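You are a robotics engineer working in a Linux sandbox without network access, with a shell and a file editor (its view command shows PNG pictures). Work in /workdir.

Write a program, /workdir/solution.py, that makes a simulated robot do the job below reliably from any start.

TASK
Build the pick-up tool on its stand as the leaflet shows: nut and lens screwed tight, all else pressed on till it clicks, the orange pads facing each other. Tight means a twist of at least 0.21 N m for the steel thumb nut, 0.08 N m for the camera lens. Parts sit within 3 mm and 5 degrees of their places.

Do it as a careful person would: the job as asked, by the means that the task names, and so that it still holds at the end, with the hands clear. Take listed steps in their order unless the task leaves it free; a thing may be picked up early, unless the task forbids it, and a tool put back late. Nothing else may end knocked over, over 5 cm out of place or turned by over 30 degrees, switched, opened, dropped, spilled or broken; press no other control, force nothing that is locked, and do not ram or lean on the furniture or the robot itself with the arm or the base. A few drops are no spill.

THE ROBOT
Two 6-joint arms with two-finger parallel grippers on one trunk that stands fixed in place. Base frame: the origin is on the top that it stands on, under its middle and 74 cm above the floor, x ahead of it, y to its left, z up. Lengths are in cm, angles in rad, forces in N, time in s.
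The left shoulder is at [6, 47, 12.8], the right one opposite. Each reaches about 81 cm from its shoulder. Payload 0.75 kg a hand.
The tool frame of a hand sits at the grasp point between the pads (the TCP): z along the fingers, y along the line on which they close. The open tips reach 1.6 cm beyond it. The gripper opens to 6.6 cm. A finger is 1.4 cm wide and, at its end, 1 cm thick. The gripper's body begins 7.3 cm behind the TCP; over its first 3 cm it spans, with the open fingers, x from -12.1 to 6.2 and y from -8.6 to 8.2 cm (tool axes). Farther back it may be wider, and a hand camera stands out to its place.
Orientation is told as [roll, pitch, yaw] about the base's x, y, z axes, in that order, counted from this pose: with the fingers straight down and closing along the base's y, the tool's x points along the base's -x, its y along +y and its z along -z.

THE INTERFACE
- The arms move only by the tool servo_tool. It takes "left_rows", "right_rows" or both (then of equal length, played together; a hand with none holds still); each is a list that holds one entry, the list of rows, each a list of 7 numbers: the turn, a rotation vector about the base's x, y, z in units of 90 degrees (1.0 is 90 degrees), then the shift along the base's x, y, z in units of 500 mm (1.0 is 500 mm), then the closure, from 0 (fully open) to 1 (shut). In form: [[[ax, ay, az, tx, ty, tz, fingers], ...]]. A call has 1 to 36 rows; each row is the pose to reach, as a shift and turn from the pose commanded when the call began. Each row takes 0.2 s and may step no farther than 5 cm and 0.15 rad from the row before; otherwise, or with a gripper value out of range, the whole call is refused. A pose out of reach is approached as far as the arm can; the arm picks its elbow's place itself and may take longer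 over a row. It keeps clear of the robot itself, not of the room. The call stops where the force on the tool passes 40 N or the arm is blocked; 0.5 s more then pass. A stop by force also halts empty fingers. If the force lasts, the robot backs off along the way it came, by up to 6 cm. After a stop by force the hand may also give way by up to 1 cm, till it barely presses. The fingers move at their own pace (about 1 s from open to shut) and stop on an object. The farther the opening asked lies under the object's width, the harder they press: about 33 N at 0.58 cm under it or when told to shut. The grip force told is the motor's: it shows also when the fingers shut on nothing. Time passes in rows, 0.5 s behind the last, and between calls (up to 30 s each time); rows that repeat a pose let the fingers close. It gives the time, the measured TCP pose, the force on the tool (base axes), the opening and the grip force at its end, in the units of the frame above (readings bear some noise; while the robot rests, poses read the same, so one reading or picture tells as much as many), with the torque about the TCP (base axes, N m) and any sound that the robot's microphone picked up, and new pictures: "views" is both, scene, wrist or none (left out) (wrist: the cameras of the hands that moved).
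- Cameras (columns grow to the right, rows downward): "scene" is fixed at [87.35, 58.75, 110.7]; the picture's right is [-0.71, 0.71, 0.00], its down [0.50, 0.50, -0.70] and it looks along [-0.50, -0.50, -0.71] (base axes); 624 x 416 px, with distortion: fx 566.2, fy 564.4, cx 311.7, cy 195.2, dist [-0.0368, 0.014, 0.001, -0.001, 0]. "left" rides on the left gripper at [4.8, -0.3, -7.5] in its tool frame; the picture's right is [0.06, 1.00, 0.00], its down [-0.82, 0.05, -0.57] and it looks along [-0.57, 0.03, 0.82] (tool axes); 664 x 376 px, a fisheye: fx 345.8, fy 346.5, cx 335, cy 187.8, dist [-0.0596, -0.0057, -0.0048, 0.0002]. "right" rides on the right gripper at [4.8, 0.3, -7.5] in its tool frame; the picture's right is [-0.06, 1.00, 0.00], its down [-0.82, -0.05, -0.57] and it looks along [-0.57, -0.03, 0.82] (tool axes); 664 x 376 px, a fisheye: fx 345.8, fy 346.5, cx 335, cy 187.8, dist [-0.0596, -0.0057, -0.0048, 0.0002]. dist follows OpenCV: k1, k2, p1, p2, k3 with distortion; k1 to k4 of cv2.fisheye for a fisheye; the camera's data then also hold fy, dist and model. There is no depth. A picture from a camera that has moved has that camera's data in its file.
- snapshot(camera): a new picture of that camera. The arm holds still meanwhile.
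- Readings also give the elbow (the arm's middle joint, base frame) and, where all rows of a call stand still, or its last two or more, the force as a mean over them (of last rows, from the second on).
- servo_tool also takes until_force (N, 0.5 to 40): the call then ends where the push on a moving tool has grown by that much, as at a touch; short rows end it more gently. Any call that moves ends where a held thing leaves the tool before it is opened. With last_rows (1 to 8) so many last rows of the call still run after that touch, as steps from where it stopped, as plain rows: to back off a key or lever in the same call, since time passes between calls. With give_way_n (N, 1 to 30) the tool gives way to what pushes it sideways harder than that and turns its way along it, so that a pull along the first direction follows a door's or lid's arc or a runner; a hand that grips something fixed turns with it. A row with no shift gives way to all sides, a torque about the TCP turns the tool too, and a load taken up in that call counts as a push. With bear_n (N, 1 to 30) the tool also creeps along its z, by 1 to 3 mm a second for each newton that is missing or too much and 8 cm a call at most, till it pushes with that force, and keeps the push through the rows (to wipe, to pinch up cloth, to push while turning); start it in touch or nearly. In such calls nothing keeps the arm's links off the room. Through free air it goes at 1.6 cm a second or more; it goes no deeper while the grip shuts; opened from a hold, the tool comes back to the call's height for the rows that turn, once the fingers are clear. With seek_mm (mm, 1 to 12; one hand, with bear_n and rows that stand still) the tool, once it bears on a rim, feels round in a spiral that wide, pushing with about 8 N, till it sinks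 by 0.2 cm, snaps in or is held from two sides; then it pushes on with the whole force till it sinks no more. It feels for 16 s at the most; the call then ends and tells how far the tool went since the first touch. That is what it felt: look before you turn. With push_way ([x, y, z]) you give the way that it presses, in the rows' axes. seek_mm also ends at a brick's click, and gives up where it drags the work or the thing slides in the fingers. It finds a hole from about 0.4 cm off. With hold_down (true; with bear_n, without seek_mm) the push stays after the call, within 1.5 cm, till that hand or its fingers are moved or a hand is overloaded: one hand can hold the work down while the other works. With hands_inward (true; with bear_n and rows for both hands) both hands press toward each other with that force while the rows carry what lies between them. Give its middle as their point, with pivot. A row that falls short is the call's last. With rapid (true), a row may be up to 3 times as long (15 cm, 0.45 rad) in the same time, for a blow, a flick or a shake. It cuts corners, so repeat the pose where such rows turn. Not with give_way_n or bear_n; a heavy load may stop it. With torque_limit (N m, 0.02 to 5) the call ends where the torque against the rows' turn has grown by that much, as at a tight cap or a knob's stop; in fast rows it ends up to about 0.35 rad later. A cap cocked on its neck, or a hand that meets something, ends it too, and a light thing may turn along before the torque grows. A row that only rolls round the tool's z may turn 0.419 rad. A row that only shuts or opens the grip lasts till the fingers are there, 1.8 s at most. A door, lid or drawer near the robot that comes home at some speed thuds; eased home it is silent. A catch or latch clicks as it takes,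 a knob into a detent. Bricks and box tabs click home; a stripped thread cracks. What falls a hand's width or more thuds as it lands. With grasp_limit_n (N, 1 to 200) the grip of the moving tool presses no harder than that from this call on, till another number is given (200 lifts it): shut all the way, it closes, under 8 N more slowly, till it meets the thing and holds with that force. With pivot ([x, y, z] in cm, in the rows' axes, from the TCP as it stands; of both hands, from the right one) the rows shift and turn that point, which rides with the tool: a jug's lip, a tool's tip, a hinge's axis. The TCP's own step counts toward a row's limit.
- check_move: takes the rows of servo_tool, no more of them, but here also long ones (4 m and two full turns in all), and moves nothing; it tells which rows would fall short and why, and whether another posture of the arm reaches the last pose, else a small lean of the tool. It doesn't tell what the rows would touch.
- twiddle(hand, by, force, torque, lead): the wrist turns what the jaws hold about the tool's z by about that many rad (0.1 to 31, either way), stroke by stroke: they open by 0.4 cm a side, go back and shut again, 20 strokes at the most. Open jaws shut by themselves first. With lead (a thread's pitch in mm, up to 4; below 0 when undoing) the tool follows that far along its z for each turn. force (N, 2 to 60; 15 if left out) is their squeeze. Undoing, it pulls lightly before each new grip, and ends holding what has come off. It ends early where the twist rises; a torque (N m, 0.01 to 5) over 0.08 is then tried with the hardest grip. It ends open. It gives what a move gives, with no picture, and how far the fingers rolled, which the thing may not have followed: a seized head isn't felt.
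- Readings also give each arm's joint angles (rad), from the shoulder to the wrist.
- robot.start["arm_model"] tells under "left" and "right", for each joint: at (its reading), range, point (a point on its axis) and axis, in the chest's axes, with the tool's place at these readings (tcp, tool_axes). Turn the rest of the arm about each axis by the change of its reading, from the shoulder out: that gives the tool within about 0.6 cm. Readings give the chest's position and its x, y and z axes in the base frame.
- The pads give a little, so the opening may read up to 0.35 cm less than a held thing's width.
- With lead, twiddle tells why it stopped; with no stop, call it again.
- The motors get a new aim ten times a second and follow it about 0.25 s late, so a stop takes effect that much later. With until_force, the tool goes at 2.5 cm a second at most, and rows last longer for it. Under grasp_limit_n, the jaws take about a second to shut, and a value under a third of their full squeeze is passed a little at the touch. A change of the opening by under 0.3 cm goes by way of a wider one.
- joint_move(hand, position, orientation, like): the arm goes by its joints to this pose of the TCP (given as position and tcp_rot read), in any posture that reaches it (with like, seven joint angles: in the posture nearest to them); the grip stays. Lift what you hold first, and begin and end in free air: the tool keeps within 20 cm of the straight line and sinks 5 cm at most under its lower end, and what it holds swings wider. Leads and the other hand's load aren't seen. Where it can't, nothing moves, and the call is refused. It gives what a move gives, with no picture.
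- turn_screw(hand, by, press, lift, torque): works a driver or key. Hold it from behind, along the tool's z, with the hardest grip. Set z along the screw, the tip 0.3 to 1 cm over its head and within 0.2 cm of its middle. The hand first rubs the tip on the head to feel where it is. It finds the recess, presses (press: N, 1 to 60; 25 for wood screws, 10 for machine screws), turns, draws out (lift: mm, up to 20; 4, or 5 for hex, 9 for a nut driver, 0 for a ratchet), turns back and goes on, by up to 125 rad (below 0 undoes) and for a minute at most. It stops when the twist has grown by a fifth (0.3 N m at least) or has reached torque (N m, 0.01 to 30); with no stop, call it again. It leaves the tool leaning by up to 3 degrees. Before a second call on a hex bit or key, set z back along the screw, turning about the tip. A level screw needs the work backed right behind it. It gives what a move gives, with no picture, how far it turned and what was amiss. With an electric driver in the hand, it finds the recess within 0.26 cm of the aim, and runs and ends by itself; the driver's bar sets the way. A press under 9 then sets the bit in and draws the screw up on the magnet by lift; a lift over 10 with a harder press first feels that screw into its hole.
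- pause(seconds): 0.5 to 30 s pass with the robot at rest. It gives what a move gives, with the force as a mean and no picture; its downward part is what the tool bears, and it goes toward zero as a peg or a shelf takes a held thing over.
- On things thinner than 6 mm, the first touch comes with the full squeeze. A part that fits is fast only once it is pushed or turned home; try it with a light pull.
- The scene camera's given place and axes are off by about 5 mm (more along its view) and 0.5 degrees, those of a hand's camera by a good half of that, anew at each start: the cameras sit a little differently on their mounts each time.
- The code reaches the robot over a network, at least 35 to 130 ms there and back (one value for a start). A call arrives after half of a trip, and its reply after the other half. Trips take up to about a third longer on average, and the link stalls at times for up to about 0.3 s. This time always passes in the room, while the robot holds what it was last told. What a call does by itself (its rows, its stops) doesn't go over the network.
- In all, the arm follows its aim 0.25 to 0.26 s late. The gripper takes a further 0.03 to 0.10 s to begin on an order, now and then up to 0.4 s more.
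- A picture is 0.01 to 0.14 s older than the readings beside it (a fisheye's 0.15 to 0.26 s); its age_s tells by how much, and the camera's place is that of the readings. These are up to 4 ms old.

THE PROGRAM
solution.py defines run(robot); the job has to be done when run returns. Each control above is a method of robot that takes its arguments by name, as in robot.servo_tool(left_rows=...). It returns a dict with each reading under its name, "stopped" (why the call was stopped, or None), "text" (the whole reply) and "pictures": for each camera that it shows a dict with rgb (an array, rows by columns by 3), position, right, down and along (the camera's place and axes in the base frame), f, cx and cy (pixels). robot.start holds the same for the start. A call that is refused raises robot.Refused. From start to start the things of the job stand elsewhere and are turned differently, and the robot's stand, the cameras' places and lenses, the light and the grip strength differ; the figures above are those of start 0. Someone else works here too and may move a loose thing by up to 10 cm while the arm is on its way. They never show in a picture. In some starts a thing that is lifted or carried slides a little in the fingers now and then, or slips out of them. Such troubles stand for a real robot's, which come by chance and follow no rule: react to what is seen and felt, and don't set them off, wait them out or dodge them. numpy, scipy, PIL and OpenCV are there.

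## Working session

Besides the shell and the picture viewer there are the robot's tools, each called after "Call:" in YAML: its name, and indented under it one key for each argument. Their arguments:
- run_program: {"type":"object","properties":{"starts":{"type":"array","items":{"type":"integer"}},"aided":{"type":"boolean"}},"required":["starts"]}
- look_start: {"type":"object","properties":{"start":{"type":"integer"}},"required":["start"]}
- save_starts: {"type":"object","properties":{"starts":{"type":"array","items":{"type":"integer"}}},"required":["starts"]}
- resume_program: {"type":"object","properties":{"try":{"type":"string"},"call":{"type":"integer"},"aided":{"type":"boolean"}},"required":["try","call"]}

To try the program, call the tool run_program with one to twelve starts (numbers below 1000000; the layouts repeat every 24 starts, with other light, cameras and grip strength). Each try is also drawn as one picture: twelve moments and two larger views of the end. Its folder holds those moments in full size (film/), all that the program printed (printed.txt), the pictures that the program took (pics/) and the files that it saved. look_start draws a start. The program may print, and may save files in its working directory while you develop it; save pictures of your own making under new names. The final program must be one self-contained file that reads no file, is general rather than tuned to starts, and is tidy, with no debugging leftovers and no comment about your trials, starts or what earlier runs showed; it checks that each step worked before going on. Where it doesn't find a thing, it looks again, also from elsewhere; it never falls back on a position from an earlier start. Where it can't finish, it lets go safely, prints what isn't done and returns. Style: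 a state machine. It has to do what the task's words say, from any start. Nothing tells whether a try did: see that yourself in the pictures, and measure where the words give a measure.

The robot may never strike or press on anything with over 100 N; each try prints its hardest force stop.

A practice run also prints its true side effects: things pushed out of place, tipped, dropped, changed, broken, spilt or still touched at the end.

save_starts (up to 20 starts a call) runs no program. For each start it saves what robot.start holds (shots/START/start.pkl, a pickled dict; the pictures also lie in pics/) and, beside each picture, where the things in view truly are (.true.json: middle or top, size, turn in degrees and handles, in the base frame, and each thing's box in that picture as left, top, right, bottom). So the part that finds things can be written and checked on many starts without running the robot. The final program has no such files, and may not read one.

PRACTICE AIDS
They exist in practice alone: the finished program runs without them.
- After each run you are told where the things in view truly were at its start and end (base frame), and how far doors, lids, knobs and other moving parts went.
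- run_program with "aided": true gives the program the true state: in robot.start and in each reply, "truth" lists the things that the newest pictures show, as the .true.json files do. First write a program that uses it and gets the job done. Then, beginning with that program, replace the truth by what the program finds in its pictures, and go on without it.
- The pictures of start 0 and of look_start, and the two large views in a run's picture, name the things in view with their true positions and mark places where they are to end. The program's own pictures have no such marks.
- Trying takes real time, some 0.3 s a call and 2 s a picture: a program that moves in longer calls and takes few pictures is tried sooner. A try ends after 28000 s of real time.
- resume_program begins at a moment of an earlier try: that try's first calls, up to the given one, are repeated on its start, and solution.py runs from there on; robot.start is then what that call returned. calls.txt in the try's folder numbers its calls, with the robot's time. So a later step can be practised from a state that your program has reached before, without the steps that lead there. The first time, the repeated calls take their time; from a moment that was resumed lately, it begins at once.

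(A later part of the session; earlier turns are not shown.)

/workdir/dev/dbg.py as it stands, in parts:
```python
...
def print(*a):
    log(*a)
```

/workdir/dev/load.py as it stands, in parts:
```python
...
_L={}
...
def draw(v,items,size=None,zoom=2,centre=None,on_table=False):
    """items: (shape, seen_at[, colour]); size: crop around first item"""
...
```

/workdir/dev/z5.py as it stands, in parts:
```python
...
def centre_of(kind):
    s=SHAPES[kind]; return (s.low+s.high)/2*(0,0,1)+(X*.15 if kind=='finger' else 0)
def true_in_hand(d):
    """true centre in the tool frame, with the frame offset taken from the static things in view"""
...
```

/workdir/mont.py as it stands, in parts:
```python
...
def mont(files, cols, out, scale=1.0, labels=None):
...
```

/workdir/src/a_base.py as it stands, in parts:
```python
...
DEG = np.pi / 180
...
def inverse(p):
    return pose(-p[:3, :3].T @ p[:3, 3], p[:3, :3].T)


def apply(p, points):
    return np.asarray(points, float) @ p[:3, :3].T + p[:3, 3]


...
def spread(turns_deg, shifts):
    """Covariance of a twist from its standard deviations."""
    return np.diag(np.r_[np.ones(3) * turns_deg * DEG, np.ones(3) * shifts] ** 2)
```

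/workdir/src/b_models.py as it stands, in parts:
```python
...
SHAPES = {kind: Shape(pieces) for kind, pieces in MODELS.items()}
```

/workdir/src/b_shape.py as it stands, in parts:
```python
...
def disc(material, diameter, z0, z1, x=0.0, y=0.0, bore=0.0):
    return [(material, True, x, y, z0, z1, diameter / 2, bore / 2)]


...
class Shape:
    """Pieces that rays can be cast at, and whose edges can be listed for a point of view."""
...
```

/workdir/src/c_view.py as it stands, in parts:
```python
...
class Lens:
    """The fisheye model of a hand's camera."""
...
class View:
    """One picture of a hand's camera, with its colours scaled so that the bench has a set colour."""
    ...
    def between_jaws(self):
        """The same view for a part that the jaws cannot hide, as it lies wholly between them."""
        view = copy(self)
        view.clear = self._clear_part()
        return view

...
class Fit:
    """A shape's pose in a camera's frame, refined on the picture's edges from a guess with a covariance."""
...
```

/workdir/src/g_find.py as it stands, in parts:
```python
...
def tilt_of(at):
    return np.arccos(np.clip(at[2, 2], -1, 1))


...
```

```bash
cd /workdir; cat > dev/z7.py <<'E'
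exec(open('/workdir/dev/z5.py').read().split("\nif __name__")[0])
def view_of(d):
    p=dict(d['pic']); p['rgb']=np.ascontiguousarray(cv2.imread(p['rgb'])[...,::-1]); k=(p['f'],p['cx'])
    if k not in _L: _L[k]=Lens(p)
    v=View(p,_L[k],d['mount'],d['opening']); v.rgb=p['rgb']; return v
if __name__=='__main__' and len(sys.argv)>1:
    F=[d for d in D if d['kind']==sys.argv[1] and d['phase'] in('lift','bring')]; F=F[::max(1,len(F)//10)][:10]; ims=[]
    for d in F:
        v=view_of(d).between_jaws(); s=SHAPES[d['kind']]
        f=Fit(v,s,inverse(d['mount'])@d['at0'],spread(.1,.05),0)
        ims.append(draw(v,[(s,f.seen_at,(0,0,255))],(380,420)))
    mont(ims,5,'v/m.png',1,[f"{d['run'][-3:]}.{d['n']}" for d in F])
E
python3 dev/z7.py cup
```

```text
(no output)
```

View /workdir/v/m.png

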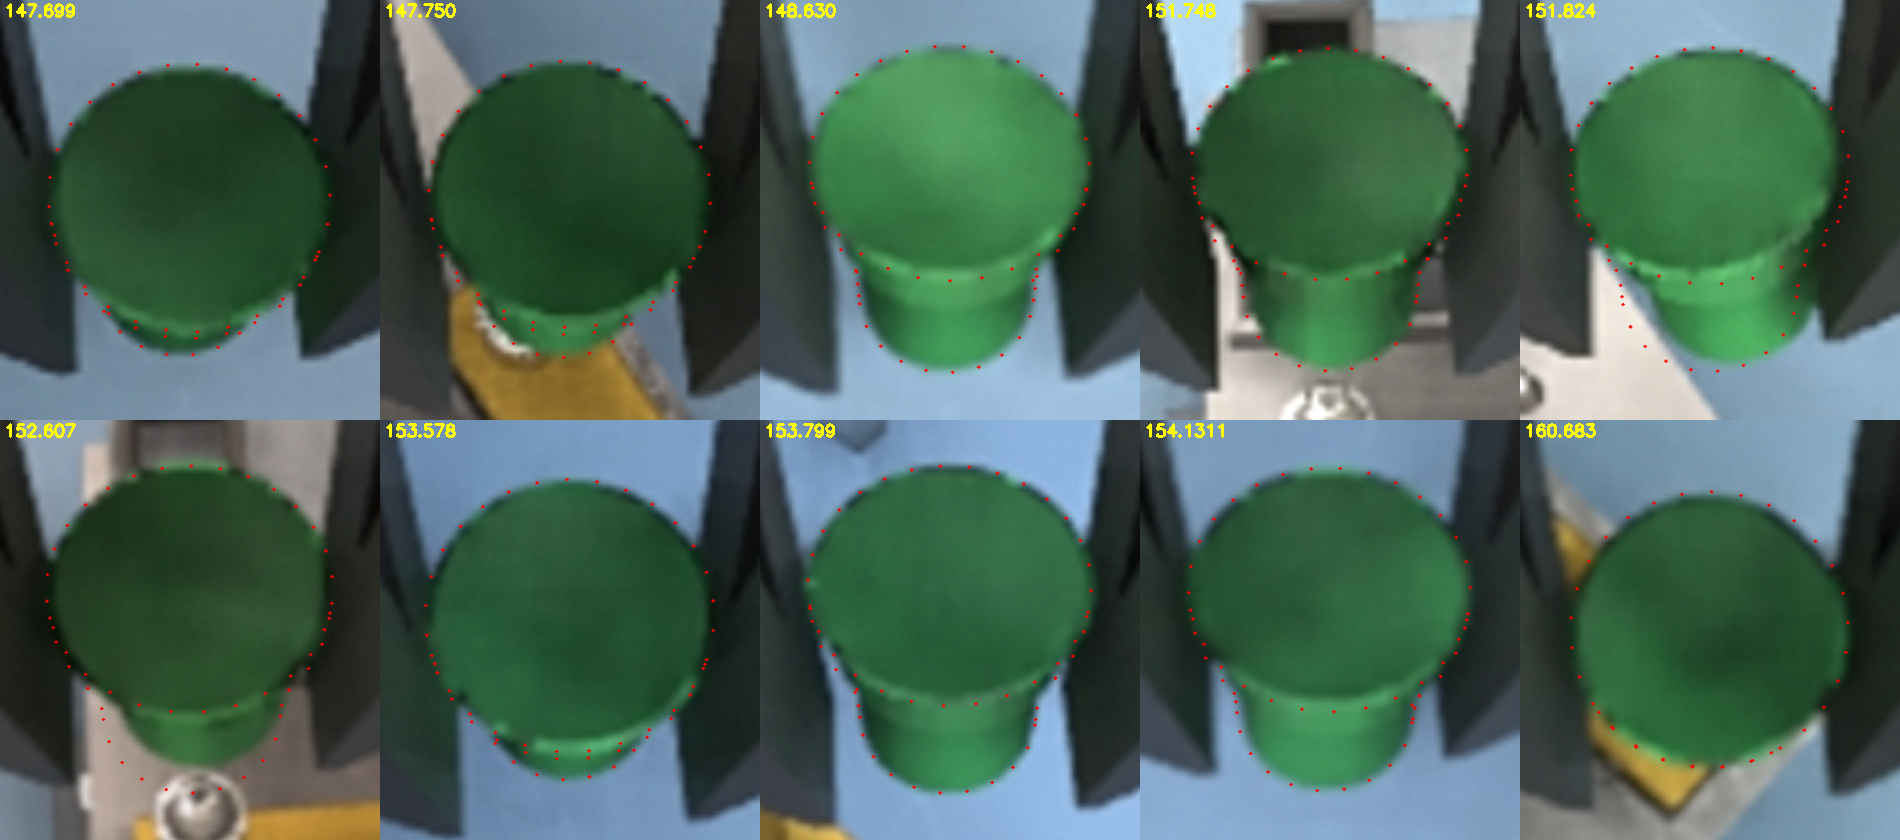

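```bash
cd /workdir; cat > dev/z8.py <<'E'
exec(open('/workdir/dev/z7.py').read().rsplit("\nif __name__",1)[0])
def clean(kind):
    out=[]
    for key,G in groupby(D,lambda d:(d['run'],d['id'])):
        G=list(G)
        if G[0]['kind']!=kind: continue
        T=[(true_in_hand(d),d) for d in G[1:3]]; c=centre_of(kind)
        if T and all(t is not None and np.abs(t-apply(d['at0'],c)).max()<.2 and abs(d['truth']['tilt']-tilt_of(d['tool']@d['at0'])/DEG)<3 for t,d in T): out+=G[:3]
    return out
def bias(F,V,s,kind):
    E=[]
    for d,v in zip(F,V):
        f=Fit(v,s,inverse(d['mount'])@d['at0'],spread(.7,.5),0,up=(d['tool']@d['at0'])[2,:3]); E.append(np.r_[(d['mount']@f.seen_at-d['at0'])[:3,3]*10,f.support*10])
    E=np.array(E); return f'{np.median(E,0).round(1)} sd {E.std(0).round(1)}'
if __name__=='__main__':
    F=clean('cup'); V=[view_of(d).between_jaws() for d in F]; print(len(F))
    for a,b,c,h1,h2,h in [(1.34,1.52,1.82,1.14,1.71,1.9),(1.3,1.48,1.78,1.14,1.71,1.9),(1.3,1.48,1.76,1.14,1.71,1.9),(1.28,1.46,1.78,1.14,1.71,1.9),(1.3,1.48,1.78,1.14,1.8,1.9),(1.3,1.48,1.78,1.14,1.71,1.95),(1.3,1.48,1.78,1.14,1.71,1.85),(1.3,1.4,1.78,1.0,1.75,1.9)]:
        s=Shape(disc("green",a,0,h1)+disc("green",b,h1,h2)+disc("green",c,h2,h)); print(a,b,c,h1,h2,h,bias(F,V,s,'cup'),flush=True)
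    for k in ('finger','blue coupling','red coupling','lens','nut','camera','vacuum block','ring light','diffuser'):
        F=clean(k)[:24]; V=[view_of(d).between_jaws() for d in F]; print(k,len(F),bias(F,V,SHAPES[k],k),flush=True)
E
python3 dev/z8.py;  for f in v/z4a.txt v/z4b.txt; do tail -n 1 $f; done
```

```text
33
1.34 1.52 1.82 1.14 1.71 1.9 [-1.3 -0.1  1.8  6.1] sd [0.6 0.2 0.9 0.9]
1.3 1.48 1.78 1.14 1.71 1.9 [-0.3 -0.   0.3  6.1] sd [0.5 0.1 0.8 0.8]
1.3 1.48 1.76 1.14 1.71 1.9 [ 0.   0.  -0.4  5.9] sd [0.5 0.1 0.7 0.8]
1.28 1.46 1.78 1.14 1.71 1.9 [-0.2  0.   0.1  6. ] sd [0.6 0.1 0.8 0.9]
1.3 1.48 1.78 1.14 1.8 1.9 [-0.3 -0.  -0.   6.3] sd [0.5 0.1 0.8 1. ]
1.3 1.48 1.78 1.14 1.71 1.95 [-0.6 -0.   0.9  5.9] sd [0.5 0.1 0.7 0.7]
1.3 1.48 1.78 1.14 1.71 1.85 [-0.1  0.  -0.7  6.2] sd [0.5 0.1 0.8 0.9]
1.3 1.4 1.78 1.0 1.75 1.9 [-0.4 -0.   0.2  6.2] sd [0.5 0.1 0.7 0.9]
finger 24 [-0.4  0.   0.5  6.8] sd [0.5 0.2 0.5 0.6]
blue coupling 24 [ 0.5 -0.  -0.7  5. ] sd [0.4 0.2 0.7 0.6]
red coupling 24 [ 0.3  0.1 -0.4  5.3] sd [0.4 0.1 0.6 0.4]
lens 24 [ 0.2  0.1 -0.7  4.1] sd [0.4 0.1 0.6 0.3]
nut 24 [-0.1  0.   0.   7.1] sd [0.2 0.2 0.2 0.5]
camera 24 [-0.7  0.1  0.3  4.9] sd [0.3 0.1 0.4 0.5]
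vacuum block 18 [-0.4  0.1  0.2  5.2] sd [0.2 0.1 0.6 0.5]
ring light 24 [ 0.2  0.1 -0.3  5.3] sd [0.3 0.1 0.6 0.3]
diffuser 21 [ 0.3  0.  -0.4  7.2] sd [0.2 0.1 0.3 0.2]
048_start161 419 4 544 snapshot vs snapshot
048_start162 461 4 560 snapshot vs snapshot
```

```bash
cd /workdir && cat src/ORDER && wc -l src/* && ps aux | grep python | head
```

```text
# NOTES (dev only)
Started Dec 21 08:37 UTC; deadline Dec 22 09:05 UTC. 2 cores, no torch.
a_base.py
b_shape.py
b_models.py
c_view.py
d_kin.py
e_belief.py
f_arm.py
g_measure.py
h_plan.py
g_find.py
i_world.py
i_plan.py
i_cell.py
j_job.py
    14 src/ORDER
    87 src/a_base.py
    74 src/b_models.py
   122 src/b_shape.py
   193 src/c_view.py
    33 src/d_kin.py
    79 src/e_belief.py
   259 src/f_arm.py
   240 src/g_find.py
   117 src/g_measure.py
   202 src/h_plan.py
   370 src/i_cell.py
   190 src/i_plan.py
   165 src/i_world.py
   269 src/j_job.py
  2414 total
agent     7864  0.0  0.0   4320  2636 ?        S    23:27   0:00 grep python
```

```bash
cd /workdir && cat src/g_measure.py src/b_models.py
```

```text
# ----------------------------------------------------------------------------------------
# Measuring with a hand's camera
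# ----------------------------------------------------------------------------------------


def model_doubt(shape, seen_at):
    """What a fit may be off by however many edge points agree."""
    middle = pose((shape.low + shape.high) / 2)
    ray = inverse(seen_at @ middle)[:3, 3]
    distance, ray = np.linalg.norm(ray), unit(ray)
    pixel = distance / 346
    share = (0.3 * pixel + 0.008) / (shape.high - shape.low).max()
    shifts = np.eye(3) * (0.25 * pixel + 0.005) ** 2 + np.outer(ray, ray) * (distance * share) ** 2
    return adjoint(middle) @ block_diag(np.eye(3) * (1.5 * share) ** 2, shifts) @ adjoint(middle).T


def in_view(view, shape, seen_at):
    """The share of a shape's bounding box that the picture shows."""
    grid = np.stack(np.meshgrid(*np.linspace(shape.low, shape.high, 4).T), -1).reshape(-1, 3)
    return sample(view.clear, view.lens.project(apply(seen_at, grid)), cv2.INTER_NEAREST).mean()


def hiders_of(arm, thing, others):
    return [(other.shape, arm.sight(other)[0]) for other in others if other is not thing]


def try_fit(arm, view, thing, others=(), extra_doubt=0, change=None):
    guess, jacobians = arm.sight(thing)
    doubt = arm.belief.doubt(jacobians) + model_doubt(thing.shape, guess) + extra_doubt
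    by_twist = pixel_jacobian(arm.lens, guess, np.array([(thing.shape.low + thing.shape.high) / 2]))[0]
    reach = 3 * np.sqrt(np.linalg.eigvalsh(by_twist @ doubt @ by_twist.T)[-1]) * (change is None or thing.kind == "plate")
    start = None if change is None else inverse(arm.mount) @ change @ thing.at
    return Fit(view, thing.shape, guess, doubt, min(reach, 45) * (reach > 4), hiders_of(arm, thing, others),
               thing.holder is None and thing.base is None, start, (arm.tool @ arm.mount @ guess)[2, :3])


def take_in(arm, thing, fit):
    guess, jacobians = arm.sight(thing)
    soften = np.linalg.inv(np.eye(6) + fit.information @ model_doubt(thing.shape, guess))
    pull = fit.information @ twist_between(guess, fit.seen_at) + fit.pull
    arm.belief.learn(jacobians, soften @ fit.information, soften @ pull)


FINGER_EDGES = np.array([[(0.91, 0, 1.5), (-0.09, 0, 1.5)], [(-0.09, 0, 1.5), (-0.86, 0, -3.0)],
                         [(1.75, 1.08, -2.0), (0.91, 0.06, 1.5)]])


def sight_fingers(arm, view):
    """Finds how the camera sits on the hand from the outline of the open fingers; true if it matched."""
    ends = np.vstack([FINGER_EDGES + (0, arm.opening / 2, 0), (FINGER_EDGES + (0, arm.opening / 2, 0))[:, ::-1] * (1, -1, 1)])
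    share = np.linspace(0.12, 0.88, 14)[:, None, None]
    points = (ends[:, 0] + share * (ends[:, 1] - ends[:, 0])).reshape(-1, 3)
    along = np.tile(ends[:, 1] - ends[:, 0], (len(share), 1))
    dark = cv2.GaussianBlur(np.minimum(view.image.mean(2), 105), (0, 0), 0.6)
    seen_at = guess = inverse(arm.mount)
    jacobians = {arm: np.hstack([np.zeros((6, 12)), -adjoint(arm.mount)])}
    prior = np.linalg.inv(4 * arm.belief.doubt(jacobians))
    for reach in (24, 16, 10, 6, 4, 2, 2):
        pixels = arm.lens.project(apply(seen_at, points))
        normals = unit(arm.lens.project(apply(seen_at, points + 0.01 * along)) - pixels)[:, ::-1] * (1, -1)
        offsets = np.arange(-reach, reach + 0.1, 0.25)
        at = pixels[:, None] + normals[:, None] * offsets[:, None]
        step = sample(dark, at - 0.7 * normals[:, None]) - sample(dark, at + 0.7 * normals[:, None])
        miss, sharp = offsets[step.argmax(1)], step.max(1) > 7
        jacobian = np.einsum("nk,nkj->nj", normals, pixel_jacobian(arm.lens, seen_at, points))
        scaled = jacobian.T * sharp / (1 + (miss / (0.4 * reach)) ** 2)
        information = scaled @ jacobian
        seen_at = moved(seen_at, np.linalg.solve(information + prior, scaled @ miss + prior @ twist_between(seen_at, guess)))
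    if np.mean(sharp & (np.abs(miss) < 0.8)) < 0.8:
        return False
    information = np.linalg.solve(np.eye(6) + information @ spread(0.6, 0.04), information)
    arm.belief.learn(jacobians, information, information @ twist_between(guess, seen_at))
    return True


GOOD_FIT, HELD_FIT = 0.45, 0.33


def resting_doubt(at, tilt, yaw, shift, height):
    """The covariance of a thing's pose from its standard deviations about and along the base's axes."""
    carry = adjoint(pose((0, 0, 0), at[:3, :3].T))
    return carry @ spread([tilt, tilt, yaw], [shift, shift, height]) @ carry.T


def looseness(thing):
    """How far a thing may have slid in the jaws, or been nudged where it stands."""
    if thing.holder is None:
        return resting_doubt(thing.at, *((4, 2, 0.15, 0.25) if thing.base else (0.3, 4, 0.3, 0.03)))
    carry = adjoint(inverse(thing.at))
    return carry @ spread([1, 7, 2], [0.35, 0.04, 0.35]) @ carry.T


def slips(thing, found):
    """The ways in which a held part may have moved in the jaws; of the plate, only if it is not found where it was."""
    if thing.kind == "plate":
        ways = () if found else product((-0.6, 0, 0.6, 1.2), range(-24, 25, 12), range(-24, 25, 8))
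    else:
        ways = product(spaced(-1.6, 1.2, 0.4), (0, -8, 8), [0])
    return [pose(Z * slide, turn((0, pitch * DEG, spin * DEG))) for slide, pitch, spin in ways]


def track(arm, view, thing, others, loose=None):
    """Refines the belief on a thing that should be in view; gives the share of its edges that were found."""
    good, margin = (HELD_FIT, 0.02) if thing.holder else (GOOD_FIT, 0.04)
    view = view.between_jaws() if thing.holder and thing.kind != "plate" else view
    fit = try_fit(arm, view, thing, others)
    if loose is not None:
        wide = try_fit(arm, view, thing, others, loose)
        changes = slips(thing, max(fit.support, wide.support) > good + 0.05) if thing.holder else []
        loose = loose * (3 if changes else 1)
        wide = max([wide] + [try_fit(arm, view, thing, others, loose, change) for change in changes], key=lambda one: one.support)
        if wide.support > max(fit.support, good) + margin:
            arm.belief.evolve(thing, np.ones(6), loose)
            fit = wide
    if fit.support > good and fit.count > 8:
        take_in(arm, thing, fit)
    return fit.support
TABLE_COLOUR = np.array([110.0, 140.0, 170.0])
COLOURS = {  # side, top
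    "alu": ((90, 91, 92), (172, 173, 176)),
    "grey": ((70, 72, 75), (119, 122, 123)),
    "steel": ((70, 84, 98), (178, 180, 180)),
    "matt steel": ((72, 77, 82), (178, 178, 174)),
    "stand": ((45, 53, 63), (75, 85, 100)),
    "black": ((28, 33, 38), (52, 55, 57)),
    "white": ((140, 148, 153), (215, 223, 234)),
    "red": ((115, 38, 41), (175, 68, 66)),
    "blue": ((33, 65, 135), (66, 108, 192)),
    "green": ((35, 90, 52), (70, 153, 92)),
    "orange": ((165, 85, 40), (190, 118, 66)),
    "brass": ((80, 78, 45), (168, 142, 68)),
    "yellow": ((138, 133, 36), (175, 170, 75)),
    "glass": ((62, 67, 110), (62, 67, 110)),
    "slate": ((58, 73, 93), (128, 136, 148)),
    "socket": ((33, 34, 35), (68, 70, 71)),
    "hole": ((50, 50, 53), (50, 50, 53)),
}
MATERIALS = list(COLOURS)
FACE_COLOURS = np.array(list(COLOURS.values()), float)


def blend(colours, light):
    return colours[:, 0] + light[:, None] * (colours[:, 1] - colours[:, 0])


def both(make):
    return make(-1) + make(1)


def coupling(colour):
    return disc("steel", 1.39, 0, 1.44) + disc(colour, 1.39, 1.44, 2.5) + disc("hole", 0.56, 2.5, 2.51)


def nipple(colour, x):
    return disc(colour, 1.76, 0.8, 0.82, x, -3.8) + disc("brass", 0.6, 0.8, 1.7, x, -3.8)


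STAND_TOP = 4.3
MODELS = {
    "stand": (box("stand", 16.3, 9.0, 0, 0.8) + disc("stand", 4.7, 0.8, 3.45) + disc("steel", 6.2, 3.45, STAND_TOP)
              + disc("steel", 0.6, STAND_TOP, 7.96) + disc("steel", 0.44, STAND_TOP, 5.55, 0, 2.6)
              + box("yellow", 7.0, 1.25, 0.8, 0.81, 0, -3.6)
              + both(lambda s: box("stand", 0.95, 7.95, 0.8, STAND_TOP, 7.2 * s)
                     + box("stand", 2.0, 1.8, 0, 0.35, 9.15 * s))),
    "plate": (box("alu", 19, 9.6, 0, 0.8) + disc("alu", 3.8, 0.8, 2.4) + disc("hole", 0.66, 2.4, 2.41)
              + disc("hole", 0.6, 0.8, 0.81, 0, 2.6) + nipple("red", -2.6) + nipple("blue", 0.8)
              + rim("alu", 4.7, 4.7, 0.3, 0.8, 1.4, -6.6) + rim("alu", 5.9, 3.3, 0.3, 0.8, 1.4, 6.2, -1.8)
              + rim("alu", 5.7, 2.5, 0.3, 0.8, 1.4, 6.2, 3.3)),
    "nut": disc("matt steel", 1.6, 0, 0.7) + disc("matt steel", 2.75, 0.7, 1.9) + disc("hole", 0.64, 1.9, 1.91),
    "blue coupling": coupling("blue"),
    "red coupling": coupling("red"),
    "vacuum block": (box("brass", 5, 1.8, 0, 2.33)
                     + both(lambda s: disc("steel", 1.0, 2.33, 5.39, 1.6 * s) + disc("steel", 0.44, 5.39, 6.1, 1.6 * s))),
    "gripper body": (box("slate", 5.2, 2.6, 0, 4.0)
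                     + both(lambda s: rim("socket", 1.64, 2.04, 0.28, 4.0, 4.8, 1.6 * s)
                            + box("black", 3.8, 0.02, 2.2, 2.8, 0, 1.3 * s))),
    "camera": (box("black", 4, 4, 0, 4.42) + disc("steel", 3.42, 4.42, 5.0, bore=2.58)
               + both(lambda s: box("yellow", 2.65, 0.02, 1.94, 3.17, 0, 2 * s)
                      + box("yellow", 0.02, 2.65, 1.94, 3.17, 2 * s))),
    "lens": (disc("black", 2.5, 0, 0.83) + disc("black", 3.87, 0.83, 2.09) + disc("black", 3.35, 2.09, 3.3)
             + disc("black", 3.35, 3.3, 3.6, bore=2.84) + disc("glass", 2.84, 3.3, 3.31)),
    "cup": disc("green", 1.34, 0, 1.14) + disc("green", 1.52, 1.14, 1.71) + disc("green", 1.82, 1.71, 1.9),
    "finger": box("steel", 0.98, 1.38, 0, 4.4) + box("orange", 0.31, 1.38, 2.87, 4.4, 0.645),
    "ring light": (disc("black", 5.78, 0, 0.94, bore=3.5) + disc("black", 5.1, 0.94, 1.6, bore=3.5)
                   + disc("yellow", 4.65, 1.6, 1.61, bore=3.96)),
    "diffuser": disc("white", 5.77, 0, 0.75, bore=5.3) + disc("white", 5.77, 0.75, 1.1, bore=3.15),
    "rest": box("grey", 9, 4, 0, 0.45) + both(lambda s: rim("grey", 1.8, 2.25, 0.3, 0.45, 1.4, 2.15 * s)),
    "pole": disc("alu", 11.5, 0, 4.5) + disc("black", 9.5, 4.5, 12) + disc("slate", 6, 12, 90),
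    "arm base": disc("black", 20, 0, 1.5) + disc("black", 14, 1.5, 17),
}
SHAPES = {kind: Shape(pieces) for kind, pieces in MODELS.items()}
```

```bash
cd /workdir && cat src/i_cell.py
```

```text
# ----------------------------------------------------------------------------------------
# The skills of the hands
# ----------------------------------------------------------------------------------------

TOUCH, GENTLE, HARD = 2, 3.5, 200
STIFF = ("blue coupling", "red coupling", "ring light")
LOOKOUTS = [(22, 10, 40), (18, 26, 40), (22, 34, -40), (18, 18, -140)]


def resting_height(kind):
    """How far above its seat a part is let go."""
    return THREADS[kind].start if kind in THREADS else 0.0


def clicks(kind):
    return kind != "plate" and kind not in THREADS


class Cell(World):
    def __init__(self, robot):
        super().__init__(robot)
        self.failed = []

    def travel(self, arm, goal):
        self.make_way(arm)
        self.go(arm, goal)

    def make_way(self, arm):
        for other in self.arms:
            if other is not arm:
                self.park(other)

    def park(self, arm):
        goal = downward(28, 40 * arm.sign, 22, 0)
        if np.linalg.norm((arm.tool - goal)[:3, 3]) > 3:
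            self.go(arm, goal)

    def go(self, arm, goal):
        path = next(filter(arm.can_follow, routes(arm, within_reach(arm, goal), self.obstacles())), None)
        if path is None:
            raise Trouble(f"the {arm.side} hand has no way there")
        if not arm.follow(path, holds=2):
            raise Trouble(f"the {arm.side} arm stopped on its way")
        if np.abs(arm.aim - arm.q).max() > 0.06:
            arm.sag = np.clip(arm.sag, -0.02, 0.02)
            arm.reset_aim()
            arm.glide(within_reach(arm, goal), 0.5, holds=2)

    def allowed(self, arm, tool, slack=0.0):
        """Whether the robot's guard against meeting itself lets the arm come down to a pose, and so far round it."""
        self.make_way(arm)
        around = [arm.joints(flat(*(slack * turn(Z * angle) @ (1, 0, -0.7))) @ tool) for angle in QUARTERS if slack]
        nearly = within_reach(arm, above(tool, 3 * leans_back(tool)))
        for via in ([], [downward(26, 20 * arm.sign, 22, 0)]):
            stops = [within_reach(arm, raised(end, max(0, 20 - end[2, 3]))) for end in (arm.tool, *via, nearly)]
            path = arm.paced(arm.q, [arm.joints(stop) for stop in stops], 2) + arm.line(nearly, 2, stops[-1]) + arm.line(tool, 1, nearly)
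            if arm.can_follow(path, around):
                return True
        return False

    # Looking

    def lookouts(self, sweep):
        """Poses from which the hands' cameras see the whole bench; each sweep looks from elsewhere."""
        for arm in self.arms:
            for x, y, yaw in LOOKOUTS[::arm.sign]:
                yield arm, downward(x + 2 * sweep, (y - 4 * sweep) * arm.sign, 26 - 2 * sweep,
                                    (yaw + (0, -35, 25)[sweep]) * arm.sign * DEG, 22 * DEG)

    def survey(self):
        shots, sighted = [], set()
        for arm, goal in self.lookouts(0):
            self.travel(arm, goal)
            view = arm.look()
            if arm not in sighted and sight_fingers(arm, view):
                sighted.add(arm)
            self.discover(arm, view)
            shots.append(Shot(arm, arm.q, view))
        self.prune()
        self.surroundings = Surroundings(shots, self.things + self.fixtures[:1], self.fixtures[1:])
        self.follow_up(shots)
        self.surroundings = Surroundings(shots, self.things + self.fixtures[:1], self.fixtures[1:])

    def look_at(self, spot, distance, leans=(20, 8, -6), unlike=None):
        """Takes a picture of a spot with the hand that gets there most easily, from elsewhere than another shot."""
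        obstacles, choices = self.obstacles(), []
        for arm, yaw, lean, back in product(self.arms, ROUND[::2], leans, (0, 7)):
            tool = downward(0, 0, 0, yaw, lean * DEG)
            tool[:3, 3] = spot - apply(tool, arm.mount[:3, 3] + (distance + back) * np.array([-0.34, 0, 0.94]))
            cost, eye = hand_cost(arm, tool, FULL_OPENING, obstacles), apply(tool, arm.mount[:3, 3])
            hand = apply(tool, hand_points(FULL_OPENING))
            if cost < 12 and min(self.surroundings.room(hand), obstacles.room(hand)) > 2:
                cost += back / 2 + (leans[0] - lean) / 15 + np.abs(arm.joints(tool) - arm.q).max() / 2
                cost += 6 * (obstacles.room(np.linspace(spot, eye, 16)[2:]) < 0.5)
                cost += max(0, 12 - np.linalg.norm(eye - unlike.camera()[:3, 3])) / 3 if unlike else 0
                choices.append((cost, arm, tool))
        for _, arm, tool in sorted(choices, key=lambda choice: choice[0])[:16]:
            if self.allowed(arm, tool):
                arm.set_jaws(FULL_OPENING)
                self.travel(arm, tool)
                return [self.observe(arm)]
        return []

    def inspect(self, spot, distance, hints, least):
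        """Looks at a spot from above and aslant, and notes the missing things that both pictures bear out."""
        for shot in self.look_at(spot, distance):
            scan = self.scan(shot)
            guesses = scan.reweigh(hints, 8, 0.5) + scan.guesses(self.missing(), least - 0.15)
            guesses = [guess for guess in guesses if guess[0] > least - 0.07 and near(guess, spot) and self.vacant(*guess[1:])]
            for other in self.look_at(spot, distance, (-14, -2, 10), shot) if guesses else ():
                guesses = [((first[0] + second[0]) / 2, *first[1:]) for first, second in zip(guesses, self.scan(other).reweigh(guesses, 3, 0.2))]
            for merit, kind, at in distinct(guesses, least):
                if self.vacant(kind, at):
                    self.add(kind, at, resting_doubt(at, 2, 4, 0.25, 0.15)).merit = min(merit, SURE)

    def follow_up(self, shots, least=SURE - 0.03):
        """Takes a close look at whatever the pictures hint at of the missing things, however they lie."""
        hints, tried = [hint for shot in shots for hint in self.scan(shot).guesses(self.missing(), least - 0.15)], []
        for hint in distinct(hints, 0):
            _, kind, at = hint
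            if len(tried) < 2 + len(shots) // 2 and self.vacant(kind, at) and not any(near(hint, spot) for spot in tried):
                tried.append(apply(at, SHAPES[kind].middle))
                close = sorted((hint for hint in hints if near(hint, tried[-1])), key=lambda hint: -hint[0])
                self.inspect(tried[-1], 19 + SHAPES[kind].radius, close[:4], least)

    def search(self, kinds, spots):
        """Looks about the spots for whatever is missing, then all over the bench while one of these kinds is.

        Each sweep is content with a fainter likeness.
        """
        for spot in spots:
            if self.missing():
                self.follow_up(self.look_at(spot, 30))
        for sweep in range(3):
            shots = []
            for arm, goal in self.lookouts(sweep):
                if set(kinds) & set(self.missing()) and self.allowed(arm, goal):
                    self.travel(arm, goal)
                    shots.append(self.observe(arm))
                    self.follow_up(shots[-1:], SURE + 0.05)
            if set(kinds) & set(self.missing()):
                self.follow_up(shots, SURE - 0.07 * (sweep + 1))

    # Picking and putting

    def clearance(self, part, tool):
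        """How far the jaws must rise from a pose to be clear of a part."""
        return top_of(part.shape, part.at) - apply(tool, jaw_points(2))[:, 2].min()

    def overhead(self, tool, least, room=1.5):
        """The hand lifted from a pose by at least so much, and till it has this room to open wide among the things."""
        obstacles = self.obstacles()
        poses = [above(tool, least + more) for more in range(12)]
        return next((at for at in poses if obstacles.room(apply(at, jaw_points(FULL_OPENING))) > room), poses[-1])

    def preview(self, plan):
        """Sights a seat with the empty hand, from where it will later hold a part that hides the seat."""
        plan.arm.set_jaws(FULL_OPENING)
        for height in (6, 2):
            self.travel(plan.arm, plan.seat.at(HANDLING[plan.part.kind].entry + height) @ plan.grip)
            self.observe(plan.arm)

    def grasp(self, plan, least, squeeze=HARD):
        """Brings the open jaws round a part, making sure on the way that it is still there, and shuts them."""
        arm, part = plan.arm, plan.part
        clear = self.clearance(part, part.at @ plan.grip)
        arm.set_jaws(FULL_OPENING)
        self.travel(arm, self.overhead(part.at @ plan.grip, clear + 4, 2.7))
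        if self.merit(self.observe(arm, [part]), part) < least:
            raise Trouble(f"the {part.kind} is not where it was")
        arm.grip(plan.width + 1.2)
        arm.glide(above(part.at @ plan.grip, clear + 0.7), 0.8, holds=2)
        if self.merit(self.observe(arm), part) < least - 0.3:
            raise Trouble(f"the {part.kind} is not where it was")
        arm.glide(part.at @ plan.grip, 0.25)
        if arm.reply["stopped"] or np.linalg.norm(arm.miss(part.at @ plan.grip)) > 0.55:
            raise Trouble(f"the hand did not get down to the {part.kind}")
        arm.grip(0, grasp_limit_n=squeeze)
        if abs(arm.opening - plan.width + 0.1) > 0.45:
            raise Trouble(f"the grip on the {part.kind} failed")

    def lift(self, plan):
        """Takes up the gripped part, first drawing it out if it lies under the arm's base; gives the place it left."""
        arm, part = plan.arm, plan.part
        nearest = min((apply(part.at, part.shape.hull) - arm.shoulder)[:, :2], key=np.linalg.norm)
        out = unit(nearest) * max(0, 10.5 - np.linalg.norm(nearest))
        left = Seat(None, flat(*out) @ part.at)
        part.at = inverse(arm.tool) @ part.at
        part.at[1, 3] -= (part.at @ plan.grip)[1, 3]
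        part.holder, part.base, arm.held, arm.width = arm, None, part, arm.opening
        carry = adjoint(inverse(part.at))
        self.belief.reset(part, carry @ spread([0.7, 1.5, 1], [0.12, 0.05, 0.12]) @ carry.T)
        if out.any():
            arm.glide(flat(*out, 0.3) @ arm.tool, 0.5)
        arm.glide((above if leans_back(arm.tool) else raised)(arm.tool, 3), 0.8)
        self.observe(arm)
        return left

    def holding(self, arm, seat, height=0.0):
        """The hand's pose that has the held part at a height above its seat."""
        return seat.at(height) @ inverse(arm.held.at)

    def height(self, arm, seat):
        return -arm.miss(self.holding(arm, seat))[2]

    def set_down(self, arm, seat):
        """Puts the held part on the bench."""
        self.travel(arm, self.holding(arm, seat, 3))
        self.observe(arm)
        arm.hover(self.holding(arm, seat), 0.8)
        arm.sink(self.holding(arm, seat, -0.3), 0.6)
        self.withdraw(arm, self.let_go(arm, seat))

    def bring(self, arm, seat):
        """Carries the held part to above its counterpart.

        A part that goes on another that is only clipped in is held gently from there on: when it snaps
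        home out of a hard grip, it jerks the other loose.
        """
        self.travel(arm, self.holding(arm, seat, HANDLING[arm.held.kind].entry + 3))
        if seat.base.kind not in ("stand", "plate"):
            arm.grip(0, grasp_limit_n=GENTLE)
        self.observe(arm)

    def insert(self, arm, seat):
        """Puts the held part on its counterpart and presses it as far as the grip allows."""
        part, snaps, how = arm.held, arm.snaps, HANDLING[arm.held.kind]
        level = how.entry - 0.7 if part.kind == "plate" else resting_height(part.kind) - 0.15
        arm.hover(self.holding(arm, seat, level), how.entry - level + 1.1)
        self.observe(arm)
        arm.sink(self.holding(arm, seat, level), how.entry - level - 0.15)
        if part.kind == "plate" and self.height(arm, seat) < how.entry - 0.3:
            arm.glide(self.holding(arm, seat), 0.12)
            arm.sink(self.holding(arm, seat, 0.1), how.entry)
        elif seat.base.kind == "plate" and arm.snaps == snaps and self.height(arm, seat) < how.entry + 0.2:
            arm.press(self.holding(arm, seat, -0.3), 18)
        if arm.snaps == snaps:
            self.observe(arm)
            miss = arm.miss(self.holding(arm, seat))
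            if -miss[2] > how.inside or np.hypot(*miss[:2]) > 0.25 or clicks(part.kind) and not how.pressing:
                raise Trouble(f"the {part.kind} does not go in")

    def let_go(self, arm, seat, height=0.0):
        """Opens the jaws a little, leaving the held part at a height above its seat; gives the part."""
        part = arm.part_with()
        self.rest_on(part, seat, height)
        arm.grip(arm.opening + 1.1)
        return part

    def rest_on(self, part, seat, height=0.0):
        if seat.base:
            part.at = seat.at(height) @ flat(0, 0, 0, yaw_of(inverse(seat.at()) @ part.at) * (symmetry(part.kind) > 4))
        part.base = seat.base
        self.belief.reset(part, spread(1, 0.1))

    def withdraw(self, arm, part):
        arm.glide(self.overhead(arm.tool, self.clearance(part, arm.tool) + 1.5), 0.7, holds=2)

    def push_home(self, arm, part):
        """Presses with the fingertips on top of a part that is below them; true if it bore them."""
        snaps = arm.snaps
        arm.grip(HANDLING[part.kind].pressing)
        lowest_edge = (0.25 + np.clip(-4 * arm.tool[2, 0], -0.6, 0.6), 0, TIP)
        goal = arm.reaching(apply(part.at, Z * part.shape.high[2]), lowest_edge)
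        arm.hover(goal, 1.0)
        borne = not arm.sink(raised(goal, -0.5), 0.5)
        if arm.snaps == snaps and part.kind in STIFF:
            arm.press(raised(goal, -0.9), 21)
        arm.rise(2.5)
        arm.glide(self.overhead(goal, 2.5), 0.7)
        arm.grip(FULL_OPENING)
        return borne

    def sits(self, arm, part, seat, height, least):
        """Whether the hand's camera shows a part on its seat, or no more than a height above it, with the least support."""
        tall = part.shape.high[2]
        for rise in (0, 4):
            if rise:
                arm.glide(within_reach(arm, above(arm.tool, rise)), holds=2)
            shot = self.observe(arm, [part])
            off = inverse(seat.at()) @ part.at
            top = apply(off, Z * tall) - Z * tall
            if (np.hypot(*top[:2]) < 0.25 + 0.04 * tall and top[2] < height and tilt_of(off) < (4 + 16 / part.shape.radius) * DEG
                    and (part.support > least or self.merit(shot, part) > 0.7)):
                return True
        return False

    def back_off(self, arm):
        """Frees a hand from whatever it has met; a part that it carries stays in it."""
        if arm.closure > 0.95:
            arm.grip(0 if arm.held else arm.opening + 1.1, grasp_limit_n=HARD)
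        if arm.tool[2, 3] < 18:
            arm.glide(within_reach(arm, (raised if arm.held else above)(arm.tool, 4)), 0.5, holds=2)
            arm.distrust()

    def reseat(self, plan, squeeze):
        """Holds a mounted part and slides the hand down on it; true if it clicked."""
        arm, snaps = plan.arm, plan.arm.snaps
        self.grasp(plan, 0.5, squeeze)
        goal = raised(arm.tool, -0.35)
        if arm.snaps == snaps:
            arm.sink(goal, 1)
        if arm.snaps == snaps and squeeze == HARD:
            arm.press(raised(goal, -0.4), 18)
        arm.grip(plan.width + 1.2)
        self.withdraw(arm, plan.part)
        return arm.snaps > snaps

    # Screwing

    def stroke_range(self, arm, part):
        """Between which angles the wrist can roll round a part that stands between the open jaws."""
        obstacles = self.obstacles(part)

        def crowding(q):
            tool = arm.tool_at(q)
            return hand_cost(arm, tool, arm.opening, obstacles) - min(strain(arm, tool), 99)

        for most in (3, 1, 0.3, np.inf):
            ends = []
            for step in np.outer((-0.1, 0.1), np.eye(6)[5]):
                q = arm.q
                while crowding(q + step) < most:
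                    q = q + step
                ends.append(q)
            if ends[1][5] - ends[0][5] > 1.2 and arm.can_follow(arm.paced(arm.q, ends)):
                return max(ends[0][5], -2.8), min(ends[1][5], 2.8)
        raise Trouble(f"the hand has no room to turn the {part.kind}")

    def wind_back(self, arm, part, angle):
        """Rolls the open jaws to an angle and lets them down round a part, so that the arm will follow its thread."""
        lifted = arm.aim + arm.nudge(Z * 1.5)
        roll = np.eye(6)[5] * (angle - arm.aim[5])
        arm.play([lifted, lifted + roll, arm.aim + arm.nudge(Z * 0.4) + roll])
        if not arm.sink(arm.reaching(apply(part.at, Z * HANDLING[part.kind].tips))):
            raise Trouble(f"the hand did not get down to the {part.kind}")

    def stroke(self, arm, angle, rows, squeeze, twist):
        """Grips a part, turns it clockwise under a light push and eases off; gives the angle and whether it resisted."""
        rest, start = arm.aim, arm.q[5]
        arm.grip(0, grasp_limit_n=TOUCH)
        arm.ramp(rest + arm.load(-Z * 7), 2, 0, grasp_limit_n=squeeze)
        arm.roll(angle, rows, torque_limit=twist)
        resisted, angle = "torque" in (arm.reply["stopped"] or ""), arm.q[5] - start
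        arm.ramp(np.r_[rest[:5], arm.q[5]], 1, 0)
        return angle, resisted

    def screw(self, arm, part, seat):
        """Turns a part that stands below the open jaws till it resists the full twist twice running."""
        thread, opening = THREADS[part.kind], arm.opening
        length, twists = 2 * np.pi * thread.start / thread.pitch, thread.tight
        upright = downward(*apply(part.at, Z * (HANDLING[part.kind].tips + TIP)), yaw_of(arm.tool @ pose(rotation=DOWN)))
        arm.hover(upright, 0.4)
        low, high = self.stroke_range(arm, part)
        turned, resistances = 0.0, 0
        while turned < length + 20:
            part.at = seat.at(max(0, thread.start * (1 - turned / length)))
            self.wind_back(arm, part, low)
            if resistances or turned > length + 5:
                angle, resisted = self.stroke(arm, 1.0, 25, thread.hard, twists[0])
                if not resisted and turned > length:
                    twists = twists[1:] or twists
            else:
                angle, resisted = self.stroke(arm, high - low, 1, thread.squeeze, thread.snug)
            arm.grip(opening)
            turned, resistances = turned + max(angle, 0.5), (resistances + 1) * resisted
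            if resistances == 3:
                part.at = seat.at()
                return self.withdraw(arm, part)
        raise Trouble(f"the {part.kind} does not get tight")
```

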